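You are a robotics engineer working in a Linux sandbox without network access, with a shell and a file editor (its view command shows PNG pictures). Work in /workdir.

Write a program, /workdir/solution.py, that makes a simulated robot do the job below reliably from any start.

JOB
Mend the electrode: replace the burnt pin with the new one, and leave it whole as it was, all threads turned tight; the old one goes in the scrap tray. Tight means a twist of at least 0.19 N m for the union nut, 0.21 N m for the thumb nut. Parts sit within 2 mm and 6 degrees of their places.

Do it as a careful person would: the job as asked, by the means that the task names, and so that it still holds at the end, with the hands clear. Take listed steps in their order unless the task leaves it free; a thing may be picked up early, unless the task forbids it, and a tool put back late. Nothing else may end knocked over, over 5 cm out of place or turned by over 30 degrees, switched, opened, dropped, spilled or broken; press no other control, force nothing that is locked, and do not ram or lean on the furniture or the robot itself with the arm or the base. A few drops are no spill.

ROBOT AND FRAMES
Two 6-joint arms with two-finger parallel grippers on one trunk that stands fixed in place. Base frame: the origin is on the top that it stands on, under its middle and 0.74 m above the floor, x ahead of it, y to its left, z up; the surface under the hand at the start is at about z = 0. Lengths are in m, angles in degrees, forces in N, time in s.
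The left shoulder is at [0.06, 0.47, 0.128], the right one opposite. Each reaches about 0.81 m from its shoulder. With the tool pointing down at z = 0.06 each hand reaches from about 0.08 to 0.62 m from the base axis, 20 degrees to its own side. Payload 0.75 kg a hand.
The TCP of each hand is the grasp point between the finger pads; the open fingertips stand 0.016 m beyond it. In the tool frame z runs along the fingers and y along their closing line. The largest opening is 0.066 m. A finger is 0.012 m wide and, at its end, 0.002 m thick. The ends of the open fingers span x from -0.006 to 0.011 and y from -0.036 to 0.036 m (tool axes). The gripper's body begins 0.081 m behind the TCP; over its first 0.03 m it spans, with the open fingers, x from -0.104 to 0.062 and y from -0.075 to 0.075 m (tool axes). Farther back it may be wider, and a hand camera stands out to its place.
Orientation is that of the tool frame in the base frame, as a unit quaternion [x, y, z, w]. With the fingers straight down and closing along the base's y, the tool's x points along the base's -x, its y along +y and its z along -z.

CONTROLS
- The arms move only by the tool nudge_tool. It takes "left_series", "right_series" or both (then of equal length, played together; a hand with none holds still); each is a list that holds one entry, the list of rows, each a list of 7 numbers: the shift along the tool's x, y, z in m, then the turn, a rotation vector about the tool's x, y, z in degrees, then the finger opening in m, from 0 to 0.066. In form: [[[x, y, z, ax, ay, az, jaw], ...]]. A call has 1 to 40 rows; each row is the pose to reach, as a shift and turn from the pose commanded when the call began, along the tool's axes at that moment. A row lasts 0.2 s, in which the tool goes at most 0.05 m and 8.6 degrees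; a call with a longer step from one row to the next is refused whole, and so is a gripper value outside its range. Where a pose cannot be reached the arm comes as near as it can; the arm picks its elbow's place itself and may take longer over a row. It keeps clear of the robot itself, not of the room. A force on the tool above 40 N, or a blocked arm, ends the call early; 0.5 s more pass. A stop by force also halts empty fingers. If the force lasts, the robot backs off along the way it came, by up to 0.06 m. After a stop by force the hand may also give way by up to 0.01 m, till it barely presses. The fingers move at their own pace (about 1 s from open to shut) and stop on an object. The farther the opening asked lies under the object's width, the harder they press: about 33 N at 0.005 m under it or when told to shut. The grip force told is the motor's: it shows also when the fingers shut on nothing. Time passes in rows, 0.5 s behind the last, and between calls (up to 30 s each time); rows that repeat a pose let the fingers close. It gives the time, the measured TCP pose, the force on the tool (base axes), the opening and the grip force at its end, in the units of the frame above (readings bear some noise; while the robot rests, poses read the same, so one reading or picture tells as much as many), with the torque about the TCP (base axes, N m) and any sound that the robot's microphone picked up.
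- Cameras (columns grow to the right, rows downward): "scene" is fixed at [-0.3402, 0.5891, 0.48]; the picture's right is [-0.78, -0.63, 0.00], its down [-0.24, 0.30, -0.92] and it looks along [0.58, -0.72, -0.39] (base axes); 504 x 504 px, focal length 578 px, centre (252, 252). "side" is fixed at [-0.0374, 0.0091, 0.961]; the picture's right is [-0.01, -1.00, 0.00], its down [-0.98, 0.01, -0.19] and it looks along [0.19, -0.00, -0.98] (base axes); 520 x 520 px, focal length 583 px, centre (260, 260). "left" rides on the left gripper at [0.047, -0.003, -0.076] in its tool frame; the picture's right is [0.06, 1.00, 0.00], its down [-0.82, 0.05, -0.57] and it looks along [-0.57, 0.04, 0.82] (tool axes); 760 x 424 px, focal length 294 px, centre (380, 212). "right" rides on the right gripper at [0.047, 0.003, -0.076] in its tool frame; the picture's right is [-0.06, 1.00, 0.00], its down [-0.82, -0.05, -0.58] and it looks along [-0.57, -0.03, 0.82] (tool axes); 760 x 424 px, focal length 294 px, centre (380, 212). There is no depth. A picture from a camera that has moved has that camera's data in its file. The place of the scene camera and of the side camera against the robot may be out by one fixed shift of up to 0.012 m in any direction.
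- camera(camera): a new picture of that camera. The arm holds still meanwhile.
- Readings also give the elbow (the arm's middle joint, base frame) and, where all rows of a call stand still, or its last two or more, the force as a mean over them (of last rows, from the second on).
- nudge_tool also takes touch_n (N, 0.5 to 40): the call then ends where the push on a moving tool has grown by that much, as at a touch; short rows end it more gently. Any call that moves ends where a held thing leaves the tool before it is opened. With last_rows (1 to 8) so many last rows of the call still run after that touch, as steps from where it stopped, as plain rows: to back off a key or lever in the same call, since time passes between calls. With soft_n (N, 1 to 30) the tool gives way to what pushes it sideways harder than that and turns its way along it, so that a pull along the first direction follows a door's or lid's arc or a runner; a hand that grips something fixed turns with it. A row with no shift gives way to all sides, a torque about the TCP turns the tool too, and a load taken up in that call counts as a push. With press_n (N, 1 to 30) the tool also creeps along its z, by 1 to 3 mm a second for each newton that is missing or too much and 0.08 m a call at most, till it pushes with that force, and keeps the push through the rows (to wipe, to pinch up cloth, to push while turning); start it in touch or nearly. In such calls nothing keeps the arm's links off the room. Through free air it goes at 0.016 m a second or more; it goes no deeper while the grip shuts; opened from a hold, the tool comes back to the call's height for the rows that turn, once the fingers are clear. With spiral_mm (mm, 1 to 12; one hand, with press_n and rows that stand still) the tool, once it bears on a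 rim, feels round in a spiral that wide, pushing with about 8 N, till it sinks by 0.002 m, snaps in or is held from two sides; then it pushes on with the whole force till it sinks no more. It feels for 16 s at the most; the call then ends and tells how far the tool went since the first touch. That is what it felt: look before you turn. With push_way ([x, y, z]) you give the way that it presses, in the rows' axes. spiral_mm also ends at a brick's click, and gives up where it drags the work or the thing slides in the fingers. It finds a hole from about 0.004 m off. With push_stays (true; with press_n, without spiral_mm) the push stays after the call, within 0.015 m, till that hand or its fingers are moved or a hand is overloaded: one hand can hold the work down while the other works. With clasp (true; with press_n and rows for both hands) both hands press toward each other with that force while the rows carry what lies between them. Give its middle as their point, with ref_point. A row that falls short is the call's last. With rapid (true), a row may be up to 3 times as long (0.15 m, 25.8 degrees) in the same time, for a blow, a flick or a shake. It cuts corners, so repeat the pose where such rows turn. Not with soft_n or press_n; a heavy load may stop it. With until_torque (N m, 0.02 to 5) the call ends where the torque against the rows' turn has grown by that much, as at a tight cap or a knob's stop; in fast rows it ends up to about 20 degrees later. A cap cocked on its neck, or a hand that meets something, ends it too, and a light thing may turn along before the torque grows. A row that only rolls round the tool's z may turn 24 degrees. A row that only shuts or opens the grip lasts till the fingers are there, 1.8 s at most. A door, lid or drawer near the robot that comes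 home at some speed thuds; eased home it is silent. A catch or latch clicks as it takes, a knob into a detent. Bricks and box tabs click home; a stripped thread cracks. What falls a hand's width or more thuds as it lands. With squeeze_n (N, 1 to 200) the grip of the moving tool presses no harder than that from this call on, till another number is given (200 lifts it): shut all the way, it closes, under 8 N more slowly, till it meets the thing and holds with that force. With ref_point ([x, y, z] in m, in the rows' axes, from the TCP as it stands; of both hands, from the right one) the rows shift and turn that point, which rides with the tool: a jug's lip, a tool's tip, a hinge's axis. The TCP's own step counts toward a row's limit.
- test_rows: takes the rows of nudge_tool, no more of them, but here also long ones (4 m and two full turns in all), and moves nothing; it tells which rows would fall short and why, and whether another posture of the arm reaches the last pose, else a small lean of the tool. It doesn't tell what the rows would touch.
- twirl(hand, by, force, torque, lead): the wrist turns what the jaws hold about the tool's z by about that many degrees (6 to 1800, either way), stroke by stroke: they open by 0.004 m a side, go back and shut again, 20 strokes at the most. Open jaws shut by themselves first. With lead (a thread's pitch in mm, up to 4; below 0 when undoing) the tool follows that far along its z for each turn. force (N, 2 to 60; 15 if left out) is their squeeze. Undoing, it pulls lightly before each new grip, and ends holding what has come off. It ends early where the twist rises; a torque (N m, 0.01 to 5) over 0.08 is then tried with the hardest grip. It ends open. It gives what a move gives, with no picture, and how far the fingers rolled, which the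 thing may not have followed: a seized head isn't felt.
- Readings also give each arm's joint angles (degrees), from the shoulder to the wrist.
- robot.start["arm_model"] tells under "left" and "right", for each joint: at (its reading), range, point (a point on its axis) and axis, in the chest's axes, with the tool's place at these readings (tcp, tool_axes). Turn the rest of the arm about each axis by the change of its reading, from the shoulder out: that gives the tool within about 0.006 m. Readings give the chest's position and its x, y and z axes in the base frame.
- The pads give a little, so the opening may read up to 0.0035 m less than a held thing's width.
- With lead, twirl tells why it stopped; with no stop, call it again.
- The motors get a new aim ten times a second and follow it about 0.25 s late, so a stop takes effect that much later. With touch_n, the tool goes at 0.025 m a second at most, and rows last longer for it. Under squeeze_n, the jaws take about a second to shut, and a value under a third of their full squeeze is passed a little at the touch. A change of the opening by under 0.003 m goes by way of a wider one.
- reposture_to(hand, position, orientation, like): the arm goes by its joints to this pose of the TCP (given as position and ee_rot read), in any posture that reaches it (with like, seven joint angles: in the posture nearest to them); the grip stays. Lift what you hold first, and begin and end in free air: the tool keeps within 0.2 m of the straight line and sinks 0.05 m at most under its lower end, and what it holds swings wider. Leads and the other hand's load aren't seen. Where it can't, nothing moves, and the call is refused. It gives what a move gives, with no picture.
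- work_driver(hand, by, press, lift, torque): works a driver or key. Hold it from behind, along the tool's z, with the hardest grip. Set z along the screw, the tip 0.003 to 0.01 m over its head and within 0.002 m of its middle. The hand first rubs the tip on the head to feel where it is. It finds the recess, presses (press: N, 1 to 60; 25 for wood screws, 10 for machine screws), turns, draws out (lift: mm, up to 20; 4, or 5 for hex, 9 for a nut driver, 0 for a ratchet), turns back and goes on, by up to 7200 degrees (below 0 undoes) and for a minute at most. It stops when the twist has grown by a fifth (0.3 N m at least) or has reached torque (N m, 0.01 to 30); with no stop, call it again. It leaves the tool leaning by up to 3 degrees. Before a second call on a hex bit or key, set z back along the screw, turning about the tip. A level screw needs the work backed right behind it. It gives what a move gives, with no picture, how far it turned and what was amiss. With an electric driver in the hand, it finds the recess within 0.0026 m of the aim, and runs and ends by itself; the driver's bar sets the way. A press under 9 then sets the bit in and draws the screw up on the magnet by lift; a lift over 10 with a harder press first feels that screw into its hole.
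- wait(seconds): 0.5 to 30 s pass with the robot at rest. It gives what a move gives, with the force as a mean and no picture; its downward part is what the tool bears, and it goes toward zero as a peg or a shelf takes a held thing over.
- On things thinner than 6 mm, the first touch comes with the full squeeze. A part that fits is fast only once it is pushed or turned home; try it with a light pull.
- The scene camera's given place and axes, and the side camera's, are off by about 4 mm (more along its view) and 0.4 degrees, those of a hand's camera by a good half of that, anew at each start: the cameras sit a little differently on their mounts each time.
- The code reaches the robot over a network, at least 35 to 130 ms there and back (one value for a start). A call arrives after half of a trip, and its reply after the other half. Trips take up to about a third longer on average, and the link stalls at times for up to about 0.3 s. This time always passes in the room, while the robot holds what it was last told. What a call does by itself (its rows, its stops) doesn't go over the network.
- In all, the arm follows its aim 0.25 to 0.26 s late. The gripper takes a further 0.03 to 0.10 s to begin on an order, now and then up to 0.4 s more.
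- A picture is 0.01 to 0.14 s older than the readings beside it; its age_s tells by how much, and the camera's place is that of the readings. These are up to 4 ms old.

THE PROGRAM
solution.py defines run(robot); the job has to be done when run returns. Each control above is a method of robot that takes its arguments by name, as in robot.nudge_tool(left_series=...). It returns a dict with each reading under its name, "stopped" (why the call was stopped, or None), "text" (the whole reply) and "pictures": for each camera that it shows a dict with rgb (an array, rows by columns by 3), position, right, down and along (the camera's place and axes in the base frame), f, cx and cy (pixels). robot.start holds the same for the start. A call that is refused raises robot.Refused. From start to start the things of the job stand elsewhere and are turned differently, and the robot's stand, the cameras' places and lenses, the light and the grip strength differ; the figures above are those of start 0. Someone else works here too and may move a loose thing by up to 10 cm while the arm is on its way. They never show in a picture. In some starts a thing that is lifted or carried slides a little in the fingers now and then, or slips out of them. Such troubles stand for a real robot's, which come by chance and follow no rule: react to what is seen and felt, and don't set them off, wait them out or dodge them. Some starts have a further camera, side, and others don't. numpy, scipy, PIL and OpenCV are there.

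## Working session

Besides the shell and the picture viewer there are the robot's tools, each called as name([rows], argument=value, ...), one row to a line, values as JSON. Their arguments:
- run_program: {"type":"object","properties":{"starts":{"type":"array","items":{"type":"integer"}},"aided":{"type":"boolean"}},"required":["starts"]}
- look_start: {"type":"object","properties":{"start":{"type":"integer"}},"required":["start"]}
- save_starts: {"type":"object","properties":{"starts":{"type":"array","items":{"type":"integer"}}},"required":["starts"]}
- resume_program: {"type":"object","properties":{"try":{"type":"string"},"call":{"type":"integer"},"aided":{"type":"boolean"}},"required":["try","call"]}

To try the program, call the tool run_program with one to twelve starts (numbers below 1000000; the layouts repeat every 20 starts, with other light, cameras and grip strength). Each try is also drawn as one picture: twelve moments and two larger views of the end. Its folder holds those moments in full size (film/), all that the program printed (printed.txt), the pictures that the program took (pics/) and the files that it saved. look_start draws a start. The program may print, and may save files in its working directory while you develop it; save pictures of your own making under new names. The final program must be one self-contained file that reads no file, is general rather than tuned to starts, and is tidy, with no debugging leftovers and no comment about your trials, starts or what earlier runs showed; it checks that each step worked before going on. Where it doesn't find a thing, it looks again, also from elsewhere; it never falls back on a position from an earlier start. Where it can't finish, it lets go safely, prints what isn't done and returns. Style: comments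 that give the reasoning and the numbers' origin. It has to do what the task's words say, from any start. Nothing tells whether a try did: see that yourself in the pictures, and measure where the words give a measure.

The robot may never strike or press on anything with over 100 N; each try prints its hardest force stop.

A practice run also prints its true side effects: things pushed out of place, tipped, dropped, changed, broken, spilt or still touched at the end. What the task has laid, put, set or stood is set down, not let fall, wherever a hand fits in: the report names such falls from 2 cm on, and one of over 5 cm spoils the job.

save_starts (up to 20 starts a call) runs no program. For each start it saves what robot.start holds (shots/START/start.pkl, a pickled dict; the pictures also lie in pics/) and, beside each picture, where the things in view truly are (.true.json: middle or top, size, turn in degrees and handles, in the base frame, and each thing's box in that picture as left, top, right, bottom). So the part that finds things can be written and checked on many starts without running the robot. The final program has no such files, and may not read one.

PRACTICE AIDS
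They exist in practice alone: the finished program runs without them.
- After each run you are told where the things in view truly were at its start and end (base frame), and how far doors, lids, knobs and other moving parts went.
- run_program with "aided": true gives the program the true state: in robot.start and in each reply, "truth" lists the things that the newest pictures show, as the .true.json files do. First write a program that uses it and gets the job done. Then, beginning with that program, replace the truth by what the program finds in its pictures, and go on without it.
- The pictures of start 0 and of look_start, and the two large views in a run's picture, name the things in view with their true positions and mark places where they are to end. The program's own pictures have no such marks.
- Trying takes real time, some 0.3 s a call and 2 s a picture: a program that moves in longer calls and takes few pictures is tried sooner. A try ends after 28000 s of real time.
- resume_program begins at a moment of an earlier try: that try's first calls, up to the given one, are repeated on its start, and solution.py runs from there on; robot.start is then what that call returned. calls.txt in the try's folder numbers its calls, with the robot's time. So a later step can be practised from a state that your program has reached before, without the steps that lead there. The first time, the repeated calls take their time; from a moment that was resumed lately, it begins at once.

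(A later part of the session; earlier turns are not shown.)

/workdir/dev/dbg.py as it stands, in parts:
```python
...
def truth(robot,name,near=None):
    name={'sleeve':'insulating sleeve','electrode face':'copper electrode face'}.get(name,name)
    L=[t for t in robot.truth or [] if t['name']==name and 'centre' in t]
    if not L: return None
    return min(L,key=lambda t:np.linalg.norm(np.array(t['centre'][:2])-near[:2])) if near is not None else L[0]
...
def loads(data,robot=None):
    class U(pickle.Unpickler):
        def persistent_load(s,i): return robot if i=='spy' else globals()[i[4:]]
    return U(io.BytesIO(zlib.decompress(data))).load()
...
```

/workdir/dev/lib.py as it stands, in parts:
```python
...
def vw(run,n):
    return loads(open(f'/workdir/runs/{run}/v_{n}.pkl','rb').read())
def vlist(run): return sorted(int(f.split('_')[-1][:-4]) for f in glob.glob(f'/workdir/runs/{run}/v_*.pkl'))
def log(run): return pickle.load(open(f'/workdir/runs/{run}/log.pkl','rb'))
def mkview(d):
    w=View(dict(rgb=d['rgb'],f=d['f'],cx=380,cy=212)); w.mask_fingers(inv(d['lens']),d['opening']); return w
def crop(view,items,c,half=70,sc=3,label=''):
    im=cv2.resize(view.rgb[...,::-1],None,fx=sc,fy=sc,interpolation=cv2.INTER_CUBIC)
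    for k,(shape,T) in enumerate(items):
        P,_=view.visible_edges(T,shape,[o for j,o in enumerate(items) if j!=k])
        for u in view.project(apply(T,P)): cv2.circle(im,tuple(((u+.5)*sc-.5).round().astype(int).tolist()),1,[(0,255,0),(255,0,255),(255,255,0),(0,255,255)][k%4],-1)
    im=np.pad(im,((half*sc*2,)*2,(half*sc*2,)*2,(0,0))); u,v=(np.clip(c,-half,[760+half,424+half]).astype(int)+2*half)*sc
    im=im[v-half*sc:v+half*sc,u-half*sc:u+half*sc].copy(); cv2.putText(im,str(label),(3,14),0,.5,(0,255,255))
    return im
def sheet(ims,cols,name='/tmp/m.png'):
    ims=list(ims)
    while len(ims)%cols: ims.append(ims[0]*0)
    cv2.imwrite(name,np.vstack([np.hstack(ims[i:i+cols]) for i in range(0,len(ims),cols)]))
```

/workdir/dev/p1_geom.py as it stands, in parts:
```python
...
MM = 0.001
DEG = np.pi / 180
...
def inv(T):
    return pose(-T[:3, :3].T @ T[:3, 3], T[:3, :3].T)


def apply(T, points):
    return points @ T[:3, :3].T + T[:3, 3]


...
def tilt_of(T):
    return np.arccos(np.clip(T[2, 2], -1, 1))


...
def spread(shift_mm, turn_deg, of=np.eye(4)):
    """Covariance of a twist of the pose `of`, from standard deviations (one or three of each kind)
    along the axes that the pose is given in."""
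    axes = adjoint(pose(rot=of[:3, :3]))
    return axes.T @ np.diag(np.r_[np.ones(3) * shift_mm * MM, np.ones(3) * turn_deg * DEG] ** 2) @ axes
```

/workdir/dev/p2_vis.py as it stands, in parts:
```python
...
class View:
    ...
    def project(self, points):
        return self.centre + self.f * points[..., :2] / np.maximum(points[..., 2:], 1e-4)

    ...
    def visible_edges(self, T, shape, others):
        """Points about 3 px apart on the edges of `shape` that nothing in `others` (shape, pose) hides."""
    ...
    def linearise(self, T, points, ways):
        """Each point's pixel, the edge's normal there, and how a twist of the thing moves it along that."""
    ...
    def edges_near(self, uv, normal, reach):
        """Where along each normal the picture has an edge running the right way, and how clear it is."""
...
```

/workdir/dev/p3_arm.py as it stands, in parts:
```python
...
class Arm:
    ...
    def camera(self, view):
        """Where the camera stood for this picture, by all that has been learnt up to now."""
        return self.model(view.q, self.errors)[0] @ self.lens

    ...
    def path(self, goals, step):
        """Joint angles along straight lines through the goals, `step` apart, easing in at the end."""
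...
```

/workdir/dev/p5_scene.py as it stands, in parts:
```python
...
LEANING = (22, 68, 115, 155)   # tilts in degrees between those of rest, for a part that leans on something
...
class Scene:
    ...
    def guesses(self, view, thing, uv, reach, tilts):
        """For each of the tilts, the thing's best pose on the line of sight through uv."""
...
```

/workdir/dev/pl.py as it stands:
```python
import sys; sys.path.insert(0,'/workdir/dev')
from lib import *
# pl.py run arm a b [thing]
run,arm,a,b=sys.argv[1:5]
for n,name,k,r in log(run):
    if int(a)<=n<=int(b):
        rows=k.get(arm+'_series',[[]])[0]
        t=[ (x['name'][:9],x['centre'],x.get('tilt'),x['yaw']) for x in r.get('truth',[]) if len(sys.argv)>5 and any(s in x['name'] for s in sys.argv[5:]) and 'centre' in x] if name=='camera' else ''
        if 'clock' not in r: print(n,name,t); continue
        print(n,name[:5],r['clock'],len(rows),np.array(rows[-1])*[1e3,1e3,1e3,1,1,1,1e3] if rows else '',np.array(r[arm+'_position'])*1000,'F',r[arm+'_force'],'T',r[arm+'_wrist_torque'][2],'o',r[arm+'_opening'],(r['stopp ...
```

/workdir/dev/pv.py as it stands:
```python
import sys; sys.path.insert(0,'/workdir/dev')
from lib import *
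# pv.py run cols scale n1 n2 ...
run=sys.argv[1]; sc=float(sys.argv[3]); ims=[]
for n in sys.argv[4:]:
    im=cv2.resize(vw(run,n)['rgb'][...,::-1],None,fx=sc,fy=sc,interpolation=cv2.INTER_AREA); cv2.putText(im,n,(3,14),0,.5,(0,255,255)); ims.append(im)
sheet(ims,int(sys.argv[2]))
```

```bash
cd /workdir; for r in 33 28 37 35; do echo "## $r"; grep -E "=====|STAND|stood|again|DROP|DRAG|inspect True" runs/022_start$r/dev.txt | sed 's/ err \[[^]]*\]//' | cut -c1-130 | awk '/===== 8/{exit} {print}' | grep -v "=====" ; done
```

```text
## 33
115 304s DROP spatter guard at [150.3   0.1 111.3] tilt 0.3 true tilt 0 yaw -90.0
dropped spatter guard; trying again
122 319s inspect True [150.    0.   76.8] spatter guard at [149.5  -0.1  87.8] tilt 5.7 true tilt 6 yaw -90.0
162 419s DROP union nut at [150.1   1.3 102.5] tilt 0.2 true tilt 0 yaw 65.0
dropped union nut; trying again
175 455s inspect True [154.8 -10.4  20.5] union nut at [149.5   1.6  81.9] tilt 24.2 true tilt 25 yaw 80.0
177 465s STAND_UP union nut at [149.7   1.6  81. ] tilt 24.5 true tilt 25 yaw 80.0
190 494s stood union nut at [ 133.1 -273.5    9.8] tilt 0.2 true tilt 0 yaw -27.0
204 524s inspect True [ 189.  -342.3    9.5] union nut at [ 189.4 -341.9   10.9] tilt 0.7 true tilt 0 yaw -31.0
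249 616s DROP sleeve at [149.8  -0.2 121.3] tilt 0.2 true tilt 0 yaw -89.0
dropped sleeve; trying again
256 630s inspect True [150.  -0.  62.] sleeve at [149.6  -0.5  64.8] tilt 1.3 true tilt 0 yaw -90.0
## 28
109 293s DROP spatter guard at [149.6   0.8 114. ] tilt 0.7 true tilt 1 yaw 90.0
dropped spatter guard; trying again
116 308s inspect True [150.    0.   76.8] spatter guard at [149.8  -0.2  76.8] tilt 0.3 true tilt 0 yaw 90.0
222 535s DROP burnt pin at [148.   -4.6 109.6] tilt 1.1 true tilt 1 yaw 87.0
dropped burnt pin; trying again
## 37
173 431s DROP electrode face at [ 99.6  -0.1 131.8] tilt 0.1 true tilt 1 yaw 90.0
dropped electrode face; trying again
180 444s inspect True [100.    0.   73.9] electrode face at [100.7  -0.5  72.7] tilt 0.1 true tilt 0 yaw 81.0
218 533s DROP sleeve at [100.   -0.7 103.5] tilt 0.3 true tilt 0 yaw 79.0
dropped sleeve; trying again
225 546s inspect True [100.   0.  62.] sleeve at [100.2  -0.2  61.3] tilt 0.2 true tilt 0 yaw 77.0
250 609s DROP burnt pin at [ 88.7 -23.3 124.6] tilt 0.8 true tilt 0 yaw 80.0
dropped burnt pin; trying again
261 633s inspect True [ 86.5 -28.   42.8] burnt pin at [ 85.9 -28.2  44.5] tilt 0.4 true tilt 0 yaw 66.0
## 35
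150 410s DROP union nut at [149.8  -0.8 120.2] tilt 0.6 true tilt 1 yaw 61.0
dropped union nut; trying again
157 424s inspect True [150.   0.  61.] union nut at [150.1   0.1  65. ] tilt 0.8 true tilt 0 yaw 61.0
the fingers missed the union nut; trying again
204 532s DROP electrode face at [150.2  -0.1 128.9] tilt 0.2 true tilt 0 yaw -90.0
dropped electrode face; trying again
211 546s inspect True [150.    0.   73.9] electrode face at [149.7   0.9  74.1] tilt 0.8 true tilt 0 yaw -89.0
239 611s DROP sleeve at [150.1   0.2  92.8] tilt 0.1 true tilt 0 yaw -89.0
dropped sleeve; trying again
246 625s inspect True [150.  -0.  62.] sleeve at [149.9  -0.3  62.6] tilt 1.0 true tilt 0 yaw -84.0
270 687s DROP burnt pin at [151.6   9.  116.9] tilt 0.3 true tilt 0 yaw -90.0
dropped burnt pin; trying again
286 734s inspect True [142.7  20.5   6.5] burnt pin at [153.1   7.4  29.5] tilt 164.9 true tilt 94 yaw 87.0
288 741s STAND_UP burnt pin at [153.9   7.8  29.8] tilt 164.9 true tilt 94 yaw 87.0
288 741s DRAG burnt pin at [153.9   7.8  29.8] tilt 164.9 true tilt 94 yaw 87.0
296 762s stood burnt pin at [153.9   7.8  29.8] tilt 164.9 true tilt 94 yaw 87.0
301 776s inspect True [150.  -0.  73.] burnt pin at [162.2  -0.9  37.8] tilt 153.2 true tilt 94 yaw 87.0
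309 806s inspect True [150.  -0.  73.] burnt pin at [149.9   8.7  41.5] tilt 158.7 true tilt 94 yaw 87.0
317 836s inspect True [150.  -0.  73.] burnt pin at [159.8   2.5  38.1] tilt 157.1 true tilt 94 yaw 87.0
the burnt pin cannot be made out; trying again
328 871s inspect True [150.  -0.  73.] burnt pin at [159.4   1.9  38.1] tilt 158.0 true tilt 94 yaw 87.0
336 900s inspect True [150.  -0.  73.] burnt pin at [161.8  -0.1  39. ] tilt 153.3 true tilt 94 yaw 87.0
344 930s inspect True [150.  -0.  73.] burnt pin at [160.3   2.2  39.3] tilt 156.0 true tilt 94 yaw 87.0
the burnt pin cannot be made out; trying again
355 966s inspect True [150.  -0.  73.] burnt pin at [160.1   1.5  38.5] tilt 156.9 true tilt 94 yaw 87.0
363 995s inspect True [150.  -0.  73.] burnt pin at [161.7  -0.6  38.5] tilt 153.7 true tilt 94 yaw 87.0
371 1024s inspect True [150.  -0.  73.] burnt pin at [160.1   2.6  38.1] tilt 156.8 true tilt 94 yaw 87.0
the burnt pin cannot be made out; trying again
382 1059s inspect True [150.  -0.  73.] burnt pin at [159.8   2.2  38.8] tilt 156.9 true tilt 94 yaw 87.0
390 1090s inspect True [150.  -0.  73.] burnt pin at [160.5   2.8  38.2] tilt 155.6 true tilt 94 yaw 87.0
398 1119s inspect True [150.  -0.  73.] burnt pin at [160.3   2.   38.6] tilt 156.0 true tilt 94 yaw 87.0
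the burnt pin cannot be made out; trying again
```

```bash
cd /workdir; grep -E "=====|STAND|stood|closed|STOPPED|again|DROP|DRAG|inspect|TEXT" runs/022_start37/dev.txt | sed 's/ err \[[^]]*\]//' | cut -c1-130 | awk '/===== 8/{p=1} p' | head -40; python3 dev/pv.py 022_start33 2 0.8 307 309 ; cp /tmp/m.png /tmp/a.png; python3 dev/pv.py 022_start28 2 0.8 332 334 307 309; python3 -c "
import cv2,numpy as np
cv2.imwrite('/tmp/m.png',np.vstack([cv2.imread('/tmp/a.png'),cv2.imread('/tmp/m.png')]))"
```

```text
281 677s ===== 8 install new pin
290 695s closed left new pin 8.6 yaw 0 lean 0 belly [ 3.   0.  20.1]
292 700s DROP new pin at [ 42.2 188.9  89.2] tilt 0.2 true tilt 0 yaw 90.0
dropped new pin; trying again
301 716s inspect False [88.7  0.  43.5] 
307 735s inspect False [-102.4  148.8    7.1] 
313 750s inspect False [-77.7 429.1   5.4] 
319 767s inspect False [ 15.  127.8  33.1] 
325 786s inspect False [115.   88.9  16.3] 
336 825s inspect False [ -10.2 -240.7   11.4] 
350 TEXT left hand out of reach, approached as far as the arm can: row 24 (row 24: the arm would meet the robot's body; short by 0
the new pin is nowhere to be seen; trying again
360 897s inspect False [-103.7  148.8    6.6] 
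366 917s inspect False [-56.5 426.2   6.8] 
381 965s inspect False [ -10.3 -242.6   11.5] 
396 1013s inspect True [107.9  -6.2  42.7] new pin at [108.9   0.1  37.3] tilt 161.2 true tilt 94 yaw 38.0
402 1029s inspect True [100.   0.  73.] new pin at [108.3  -1.   39.7] tilt 159.4 true tilt 94 yaw 38.0
408 1045s inspect True [100.   0.  73.] new pin at [108.3  -1.5  41. ] tilt 159.3 true tilt 94 yaw 38.0
the new pin cannot be made out; trying again
415 1064s inspect True [100.   0.  73.] new pin at [107.8  -1.4  40.7] tilt 159.9 true tilt 94 yaw 38.0
421 1080s inspect True [100.   0.  73.] new pin at [100.5  -8.1  42.5] tilt 158.9 true tilt 94 yaw 38.0
423 1087s STAND_UP new pin at [102.2  -7.   42.3] tilt 159.0 true tilt 94 yaw 38.0
423 1087s DRAG new pin at [102.2  -7.   42.3] tilt 159.0 true tilt 94 yaw 38.0
429 1104s stood new pin at [102.2  -7.   42.3] tilt 159.0 true tilt 94 yaw 38.0
433 1111s inspect True [100.   0.  73.] new pin at [108.    2.6  42.8] tilt 158.9 true tilt 94 yaw 38.0
439 1127s inspect True [100.   0.  73.] new pin at [108.4   0.2  40.3] tilt 159.4 true tilt 94 yaw 38.0
445 1143s inspect True [100.   0.  73.] new pin at [101.6  -8.6  44.2] tilt 18.3 true tilt 94 yaw 38.0
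the new pin cannot be made out; trying again
452 1161s inspect False [100.   0.  73.] 
461 1190s inspect False [  54.5 -200.    14.4] 
466 1209s inspect True [111.6   2.3  33.1] new pin at [110.1  -1.5  38.2] tilt 157.9 true tilt 94 yaw 38.0
472 1225s inspect True [100.   0.  73.] new pin at [102.   -7.9  42.4] tilt 159.2 true tilt 94 yaw 38.0
474 1231s STAND_UP new pin at [103.1  -6.9  42. ] tilt 159.3 true tilt 94 yaw 38.0
474 1231s DRAG new pin at [103.1  -6.9  42. ] tilt 159.3 true tilt 94 yaw 38.0
480 1249s stood new pin at [103.1  -6.9  42. ] tilt 159.3 true tilt 94 yaw 38.0
484 1256s inspect True [100.   0.  73.] new pin at [108.4  -0.3  38.9] tilt 160.4 true tilt 94 yaw 38.0
490 1271s inspect True [100.   0.  73.] new pin at [108.   -1.4  40.1] tilt 160.3 true tilt 94 yaw 38.0
496 1286s inspect True [100.   0.  73.] new pin at [108.    2.2  42.4] tilt 159.2 true tilt 94 yaw 38.0
the new pin cannot be made out; trying again
```

View /tmp/m.png

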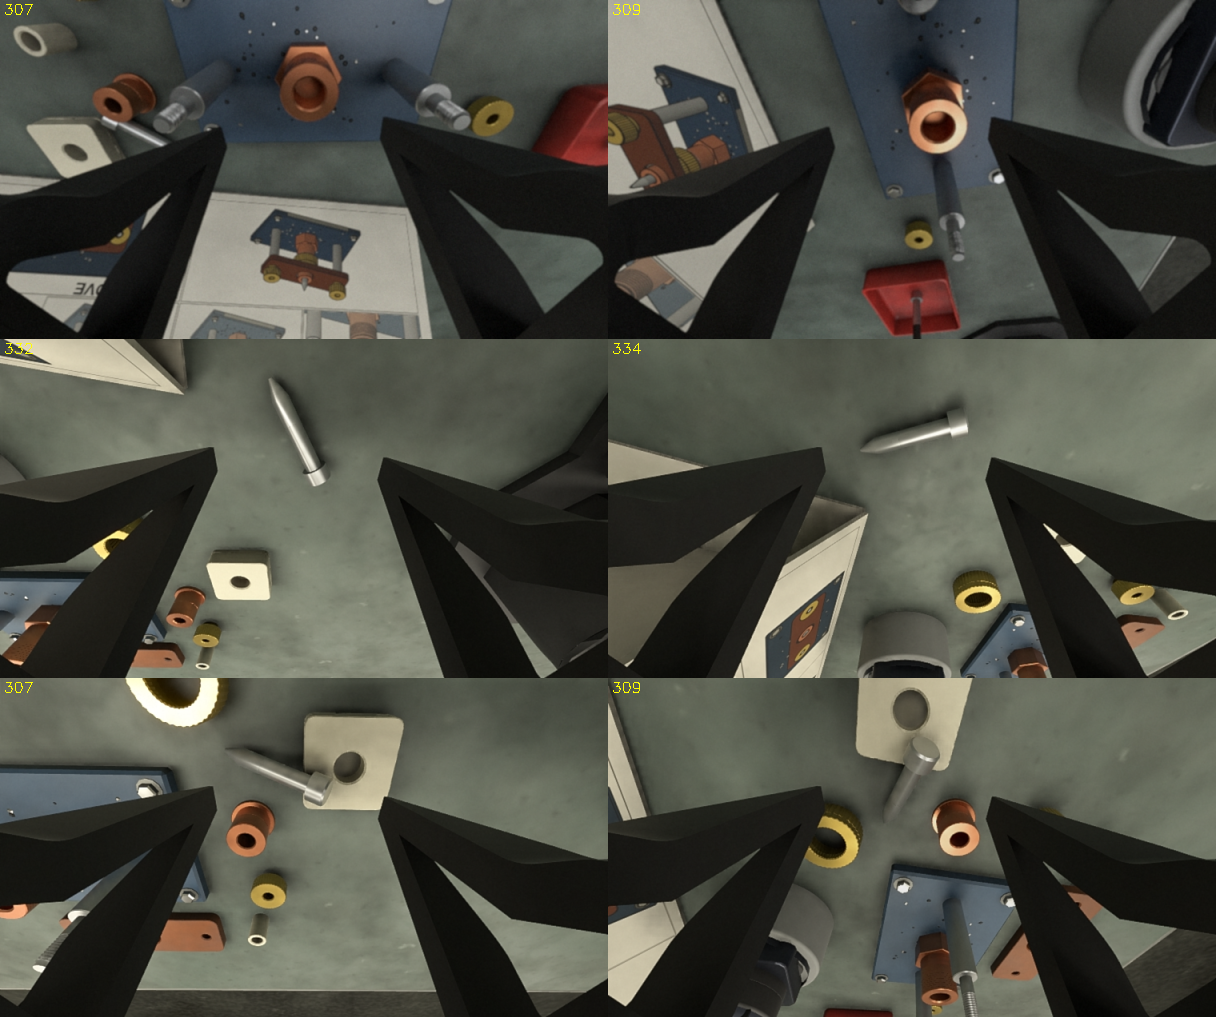

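```bash
cd /workdir; cat > dev/o7.py <<'E'
import sys,re,time; sys.path.insert(0,'/workdir/dev')
from lib import *
def setup(run,n,name,k=2):
    job,_,_=loads(open(f'/workdir/runs/{run}/ck_15.pkl','rb').read())
    views=[]
    for j in [j for j in vlist(run) if j<=n][-k:]:
        d=vw(run,j); w=mkview(d); w.arm=[x for x in job.arms if x.name==d['arm']][0]; w.q=d['q']; views.append(w)
    w.arm.errors=d['errors']
    for t,(nm,T) in zip(job.things,d['things']): t.T=T
    thing=[t for t in job.things if t.name==name and t.T is None][0]
    class R: truth=d['truth']
    return job,views,thing,d,R
if __name__=='__main__':
  for run,n,name,place in [('022_start28',334,'new pin',(-40.4,241.2,7.1)),('022_start37',307,'new pin',(-102.4,148.8,7.1)),('022_start28',309,'new pin',(95.4,159.3,6.5)),('022_start33',309,'new pin',(161.7,-4,33)),('022_start35',286,'burnt pin',(142.7,20.5,6.5))]:
    job,views,thing,d,R=setup(run,n,name); place=apply(inv(d['base']),np.array(place)*MM); t=truth(R,name); print(run,n,t and (t['centre'],t['tilt']))
    for first,second in zip(views,views[::-1]):
        seen = apply(inv(first.arm.camera(first)), place)
        for fit in job.guesses(first, thing, first.project(seen), first.f * 0.012 / seen[2], thing.rests+LEANING):
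            fit = job.fit(first, thing, fit.T, spread(2, 8), False)
            o = job.fit(second, thing, fit.T, spread(1, 2), False)
            o2 = job.fit(second, thing, fit.T, spread(3, 3), True)
            if fit.share>.45: print('  ',apply(d['base']@fit.T,thing.middle)*1000,round(tilt_of(fit.T)/DEG),f'{fit.share:.2f}/{fit.count} {o.share:.2f}/{o.count} {o2.share:.2f}/{o2.count}',(apply(o2.T,thing.middle)-apply(fit.T,thing.middle))*1000)
E
OMP_NUM_THREADS=1 python3 dev/o7.py
```

```text
022_start28 334 ([-0.038, 0.24, 0.007], 94)
   [-40.9 244.7  30.8] 5 0.46/166 0.09/146 0.07/168 [-0.9 -3.8  0.9]
   [-37.2 240.3   4.4] 92 0.56/128 0.57/126 0.55/128 [-1.2 -0.9 -1.5]
   [-42.9 242.1  20. ] 68 0.52/150 0.43/145 0.45/145 [ 0.3  1.5 -2.1]
   [-38.6 239.7   3.8] 94 0.55/120 0.54/131 0.56/129 [1.4 0.6 0.3]
   [-38.6 244.5  15.1] 74 0.49/138 0.49/140 0.52/140 [-2.5 -2.7 -0.6]
022_start37 307 ([-0.105, 0.149, 0.007], 94)
   [-106.3  147.3    6.4] 89 0.51/119 0.48/128 0.54/128 [ 1.  -0.4 -4.6]
   [-105.2  147.9    6. ] 89 0.50/128 0.52/122 0.51/118 [-0.7 -0.2 -1.6]
022_start28 309 ([0.092, 0.149, 0.014], 113)
   [ 96.5 146.4  -0.9] 102 0.66/72 0.41/58 0.54/58 [-2.7 -0.2 -0. ]
   [ 86.2 160.   32.8] 21 0.76/127 0.09/147 0.11/143 [-0.2  1.  -0.3]
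   [ 94.7 150.1   9.5] 79 0.59/76 0.32/62 0.38/62 [-0.4  0.3  0.5]
   [ 92.5 148.4  14.9] 113 0.56/140 0.63/138 0.65/136 [ 0.5 -0.6 -2.8]
   [ 84.7 154.7  30.3] 152 0.47/132 0.16/109 0.18/88 [6.5 0.3 1.3]
   [ 94.3 149.7   3.8] 96 0.55/56 0.55/64 0.69/64 [2.3 0.7 0. ]
022_start33 309 ([0.202, -0.129, 0.007], 94)
   [155.8 -11.   32.8] 1 0.51/17 0.26/40 0.29/65 [ 6.2 -1.3  0.4]
   [152.9  -0.2  42.2] 23 0.61/59 0.30/46 0.22/84 [7.4 4.6 1.5]
   [159.4   0.7  41. ] 157 0.66/67 0.25/82 0.49/66 [ 1.6 -1.4 -6. ]
   [154.8  -3.4  44.2] 22 0.62/39 0.38/71 0.42/66 [-4.4  1.8  1.5]
   [158.4   8.1  29.3] 158 0.59/25 0.70/33 0.79/34 [-0.6 -0.9  2. ]
022_start35 286 ([0.141, 0.046, 0.019], 94)
   [155.   17.9   5.2] 98 0.62/31 0.00/0 0.00/0 [0. 0. 0.]
   [142.4   7.2  42.9] 25 0.75/51 0.16/58 0.26/87 [ 4.1  5.7 -2.3]
   [143.2   8.5  27.7] 160 0.46/50 0.21/65 0.09/52 [ 6.9 -3.3  4. ]
   [143.5  24.8  33.4] 23 0.68/84 0.13/85 0.16/78 [ 1.  -1.8 -0.2]
```

```bash
cd /workdir; cat > /tmp/a.py <<'E'
import sys; sys.path.insert(0,'/workdir/dev')
from o7 import *
ims=[]
for run,n,name,place in [('022_start28',334,'new pin',(-40.4,241.2,7.1)),('022_start37',307,'new pin',(-102.4,148.8,7.1))]:
    job,views,thing,d,R=setup(run,n,name); place=apply(inv(d['base']),np.array(place)*MM)
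    for first in views:
        seen = apply(inv(first.arm.camera(first)), place)
        fit=list(job.guesses(first, thing, first.project(seen), first.f * 0.012 / seen[2], (94,)))[0]
        T=inv(first.arm.camera(first))@fit.T; c=first.project(apply(T,thing.middle))
        ims.append(crop(first,[],c,half=78,sc=2)); im=crop(first,[],c,half=78,sc=2,label=f'{fit.share:.2f}')
        P,W=first.visible_edges(T,thing.shape,()); uv,nm,_=first.linearise(T,P,W); wh,cl=first.edges_near(uv,nm,3)
        v=(cl*np.exp(-.5*(wh/.7)**2)).sum(1); hit=v/(v+.15)
        for u,h in zip(uv,hit): cv2.circle(im,tuple((((u-c.astype(int))+78+.5)*2-.5).round().astype(int).tolist()),1,(0,int(255*h),int(255*(1-h))),-1)
        ims.append(im)
sheet(ims,4)
E
OMP_NUM_THREADS=1 python3 /tmp/a.py
```

```text
(no output)
```

View /tmp/m.png

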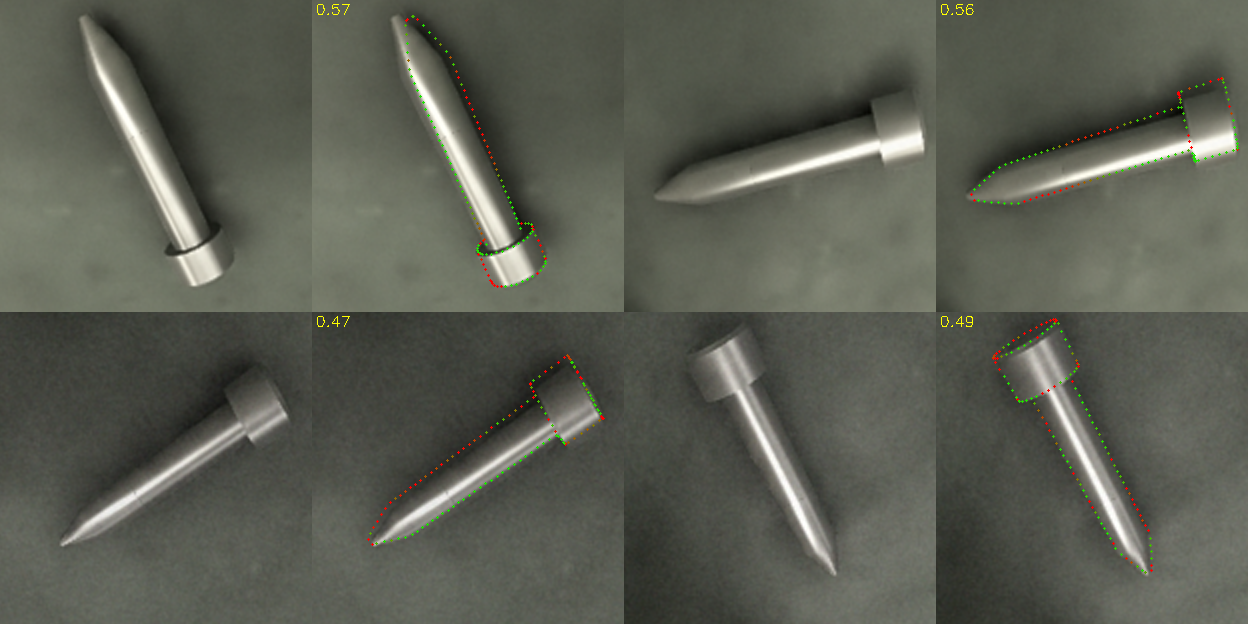

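```bash
cd /workdir; python3 dev/pl.py 022_start28 left 351 356 leaflet | cut -c1-230; python3 dev/pl.py 022_start33 right 185 194 union | cut -c1-200; awk '/DROP union/{p=1} p{print} /missed/{exit}' runs/022_start35/dev.txt | cut -c1-150 | tail -5;  python3 dev/pv.py 022_start28 3 0.55 $(python3 -c "
import sys; sys.path.insert(0,'dev')
from lib import *
print(*vlist('022_start28')[-3:])")
```

```text
351 nudge 879.7 29 [ 380.3 -106.1 -119.3   -1.4   -0.2   10.    66. ] [-16.4 424.8 226.5] F [2.5, 2.0, 1.0] T -0.01 o 0.0655  
352 camera [('leaflet', [-0.185, -0.06, 0.133], 0, 83.0)]
353 nudge 884.9 21 [-169.3 -278.1   51.    -0.1    0.5  -90.    66. ] [-292.3  256.1  166.4] F [2.7, 1.6, 0.2] T 0.02 o 0.0655  
354 camera [('leaflet', [-0.185, -0.06, 0.133], 0, 83.0)]
355 nudge 888.9 35 [-530.2  -23.4   10.     0.4    2.3   -0.1   66. ] [-118.8  135.4  208.8] F [3.4, 8.6, 0.1] T -0.05 o 0.0655 stopped in row 16 (left hand): the force on the tool passed  
356 nudge 891.4 10 [  1.5  -2.2 -39.9  -0.    0.    0.   66. ] [-118.2  135.1  244.1] F [4.3, 9.9, -7.1] T -0.02 o 0.0655  
185 camera [('union nut', [0.131, -0.272, 0.024], 1, -27.0)]
186 nudge 487.4 6 [-0.7 -1.2  4.5  0.4  0.5 -0.1  0. ] [ 142.1 -282.7   29.5] F [0.1, 3.5, -5.1] T -0.05 o 0.0416  
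187 nudge 489.4 8 [ 1.7  0.4 13.4  0.   0.   0.   0. ] [ 142.1 -283.2   18.5] F [-0.4, 1.5, 1.7] T 0.03 o 0.0416 stopped in row 6 (right hand): the force on the tool changed 
188 nudge 490.5 4 [-0.1  0.5  2.7  0.   0.   0.1  0. ] [ 142.3 -282.9   18.1] F [1.0, 1.1, -2.5] T 0.1 o 0.0413 stopped in row 2 (right hand): the force on the tool changed 
189 nudge 491.7 2 [ 0.   0.   0.   0.   0.   0.  55.4] [ 142.1 -283.7   18.1] F [0.7, 2.4, 1.1] T -0.01 o 0.0553  
190 nudge 494.1 9 [ -5.5  -1.9 -39.1   0.2   0.2   0.1  55.4] [ 141.5 -284.5   57.4] F [1.2, -0.5, -1.9] T 0.04 o 0.0553  
191 nudge 496.8 10 [ -13.2   -0.9 -104.     0.     9.4   -0.2   66. ] [ 138.9 -282.6  162.1] F [-1.3, -2.1, -0.4] T 0.02 o 0.0661  
192 camera [('union nut', [0.133, -0.274, 0.009], 0, -27.0)]
193 nudge 499.8 10 [-0.6  4.  90.6 -0.1  0.1 -0.  66. ] [ 138.3 -282.    70.6] F [0.4, 0.6, -5.0] T -0.01 o 0.0661  
194 camera [('union nut', [0.189, -0.342, 0.009], 0, -31.0)]
159 435s measure True 0.82 199 union nut at [150.   -0.   65.4] tilt 0.6 err [-0.  -0.  -0.6] true tilt 0 yaw 61.0 moved [-0.1 -0.1  0.4]
160 440s stroke [-165.7  164.3]
163 STOPPED stopped in row 9 (right hand): the held thing left the tool; the commanded pose is now the
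163 446s roll -324.0 did -116.6 T -0.05 o 0.0 tool [120.6   3.7  76.7]
the fingers missed the union nut; trying again
```

View /workdir/runs/022_start28/film.png

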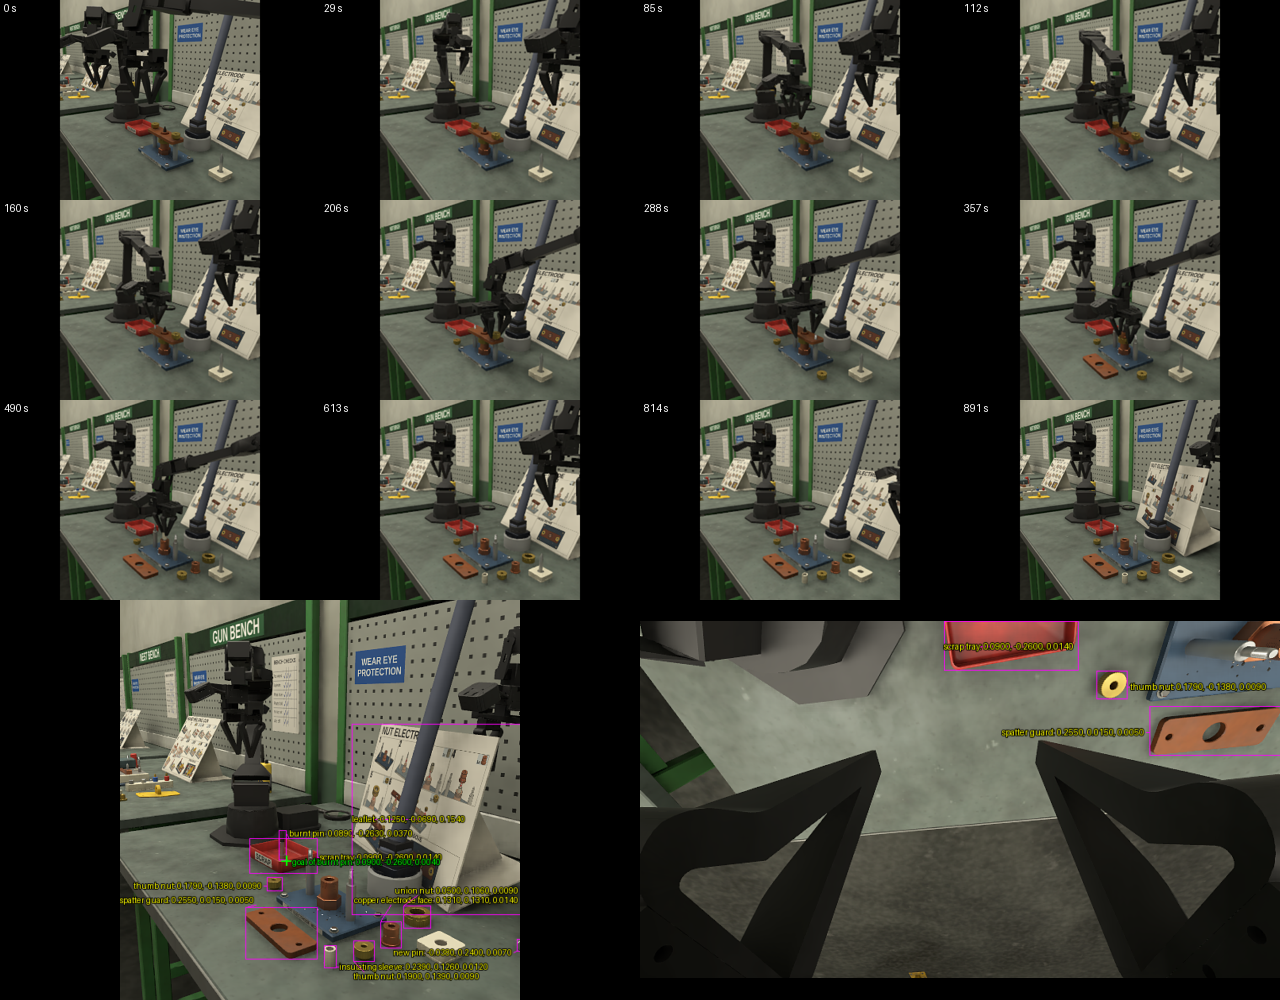

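```bash
cd /workdir; python3 dev/pl.py 022_start35 right 156 168 union | cut -c1-220; python3 - <<'E'
import sys; sys.path.insert(0,'/workdir/dev')
from lib import *
for n,name,k,r in log('022_start35'):
    if n in(161,162,163): print(n,r['text'][:330],r['right_joint angles'])
E
```

```text
156 nudge 424.1 17 [  0.5   0.3   0.9   0.1  -0.  -80.   66. ] [154.1   2.4 127.3] F [2.5, 10.0, 1.7] T -0.04 o 0.066  
157 camera [('union nut', [0.15, 0.0, 0.066], 0, 61.0)]
158 nudge 435.4 17 [ 0.6 -2.8  6.8  0.1  0.2 79.9 66. ] [155.3  -0.4 119.3] F [0.1, -2.8, -3.3] T 0.07 o 0.066  
159 camera [('union nut', [0.15, 0.0, 0.066], 0, 61.0)]
160 nudge 439.8 11 [ 1.5  1.2 44.1 -0.1 -0.  -0.  55.4] [156.   -0.5  76.3] F [0.1, 3.5, -1.2] T -0.01 o 0.055  
161 nudge 441.8 5 [ 0.   0.  -0.   0.   0.  78.  48.4] [156.1  -0.5  76.5] F [-0.6, 0.6, -1.1] T -0.01 o 0.048  
162 nudge 443.3 4 [ 1.4 -2.8 -0.  -0.   0.1 -0.2 48.4] [152.8   0.5  76.4] F [-0.3, -3.8, -2.2] T -0.03 o 0.048  
163 nudge 445.7 16 [   0.     0.    -1.3    0.     0.  -324.     0. ] [124.1   3.8  76.8] F [-1.2, -3.5, -0.5] T -0.05 o 0.0 stopped in row 9 (right hand): the held thing left the tool; 
164 nudge 447.0 2 [ 0.  0.  0.  0.  0.  0. 10.] [119.7   4.2  76.8] F [-1.5, -1.7, -1.2] T 0.01 o 0.0098  
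165 nudge 449.6 10 [  2.8   2.  -40.    0.    0.1   0.1  10. ] [119.    2.3 112.4] F [-0.1, 1.6, -2.1] T 0.01 o 0.01  
166 nudge 453.0 13 [-26.7 -26.6  -7.5  -0.4  -1.6  41.2  66. ] [155.3   0.9 123.1] F [-0.9, -0.6, -1.7] T -0.01 o 0.066  
167 camera [('union nut', [0.15, 0.0, 0.065], 0, 2.0)]
168 nudge 457.5 11 [ 0.8 -0.1 46.7  0.2  0.1 -0.1 55.4] [157.    1.5  76.5] F [-0.4, 0.3, -1.9] T 0.01 o 0.055  
161 clock: 441.8
left_position: [0.1718, 0.3148, 0.2492]
left_ee_rot: [0.002, 1.0, -0.011, -0.003]
left_force: [0.9, 0.4, -0.5]
left_wrist_torque: [0.01, -0.01, -0.02]
left_opening: 0.0659
left_grip_force: 0.0
left_joint angles: [53.1, -32.3, 0.0, 115.5, 1.1, 95.9, 53.0]
left_elbow: [-0.006, 0.558, 0.4142]
right_position: [0.1561, - [79.5, 28.3, 0.0, 78.8, -2.5, 73.5, 158.0]
162 clock: 443.3
left_position: [0.1718, 0.3148, 0.2492]
left_ee_rot: [0.002, 1.0, -0.011, -0.003]
left_force: [-0.8, -0.2, 0.8]
left_wrist_torque: [0.0, 0.0, -0.02]
left_opening: 0.0659
left_grip_force: 0.1
left_joint angles: [53.1, -32.3, 0.0, 115.5, 1.1, 95.9, 53.0]
left_elbow: [-0.006, 0.558, 0.4142]
right_position: [0.1528, 0.0 [79.9, 28.3, 0.0, 78.8, -2.5, 73.4, 158.4]
163 clock: 445.7
left_position: [0.1718, 0.3148, 0.2492]
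left_ee_rot: [0.002, 1.0, -0.011, -0.003]
left_force: [0.5, 0.2, 0.0]
left_wrist_torque: [-0.02, 0.0, -0.02]
left_opening: 0.0659
left_grip_force: 0.1
left_joint angles: [53.1, -32.3, 0.0, 115.5, 1.1, 95.9, 53.0]
left_elbow: [-0.006, 0.558, 0.4142]
right_position: [0.1241, 0.0 [82.8, 28.2, 0.0, 78.7, -1.3, 74.0, 41.9]
```

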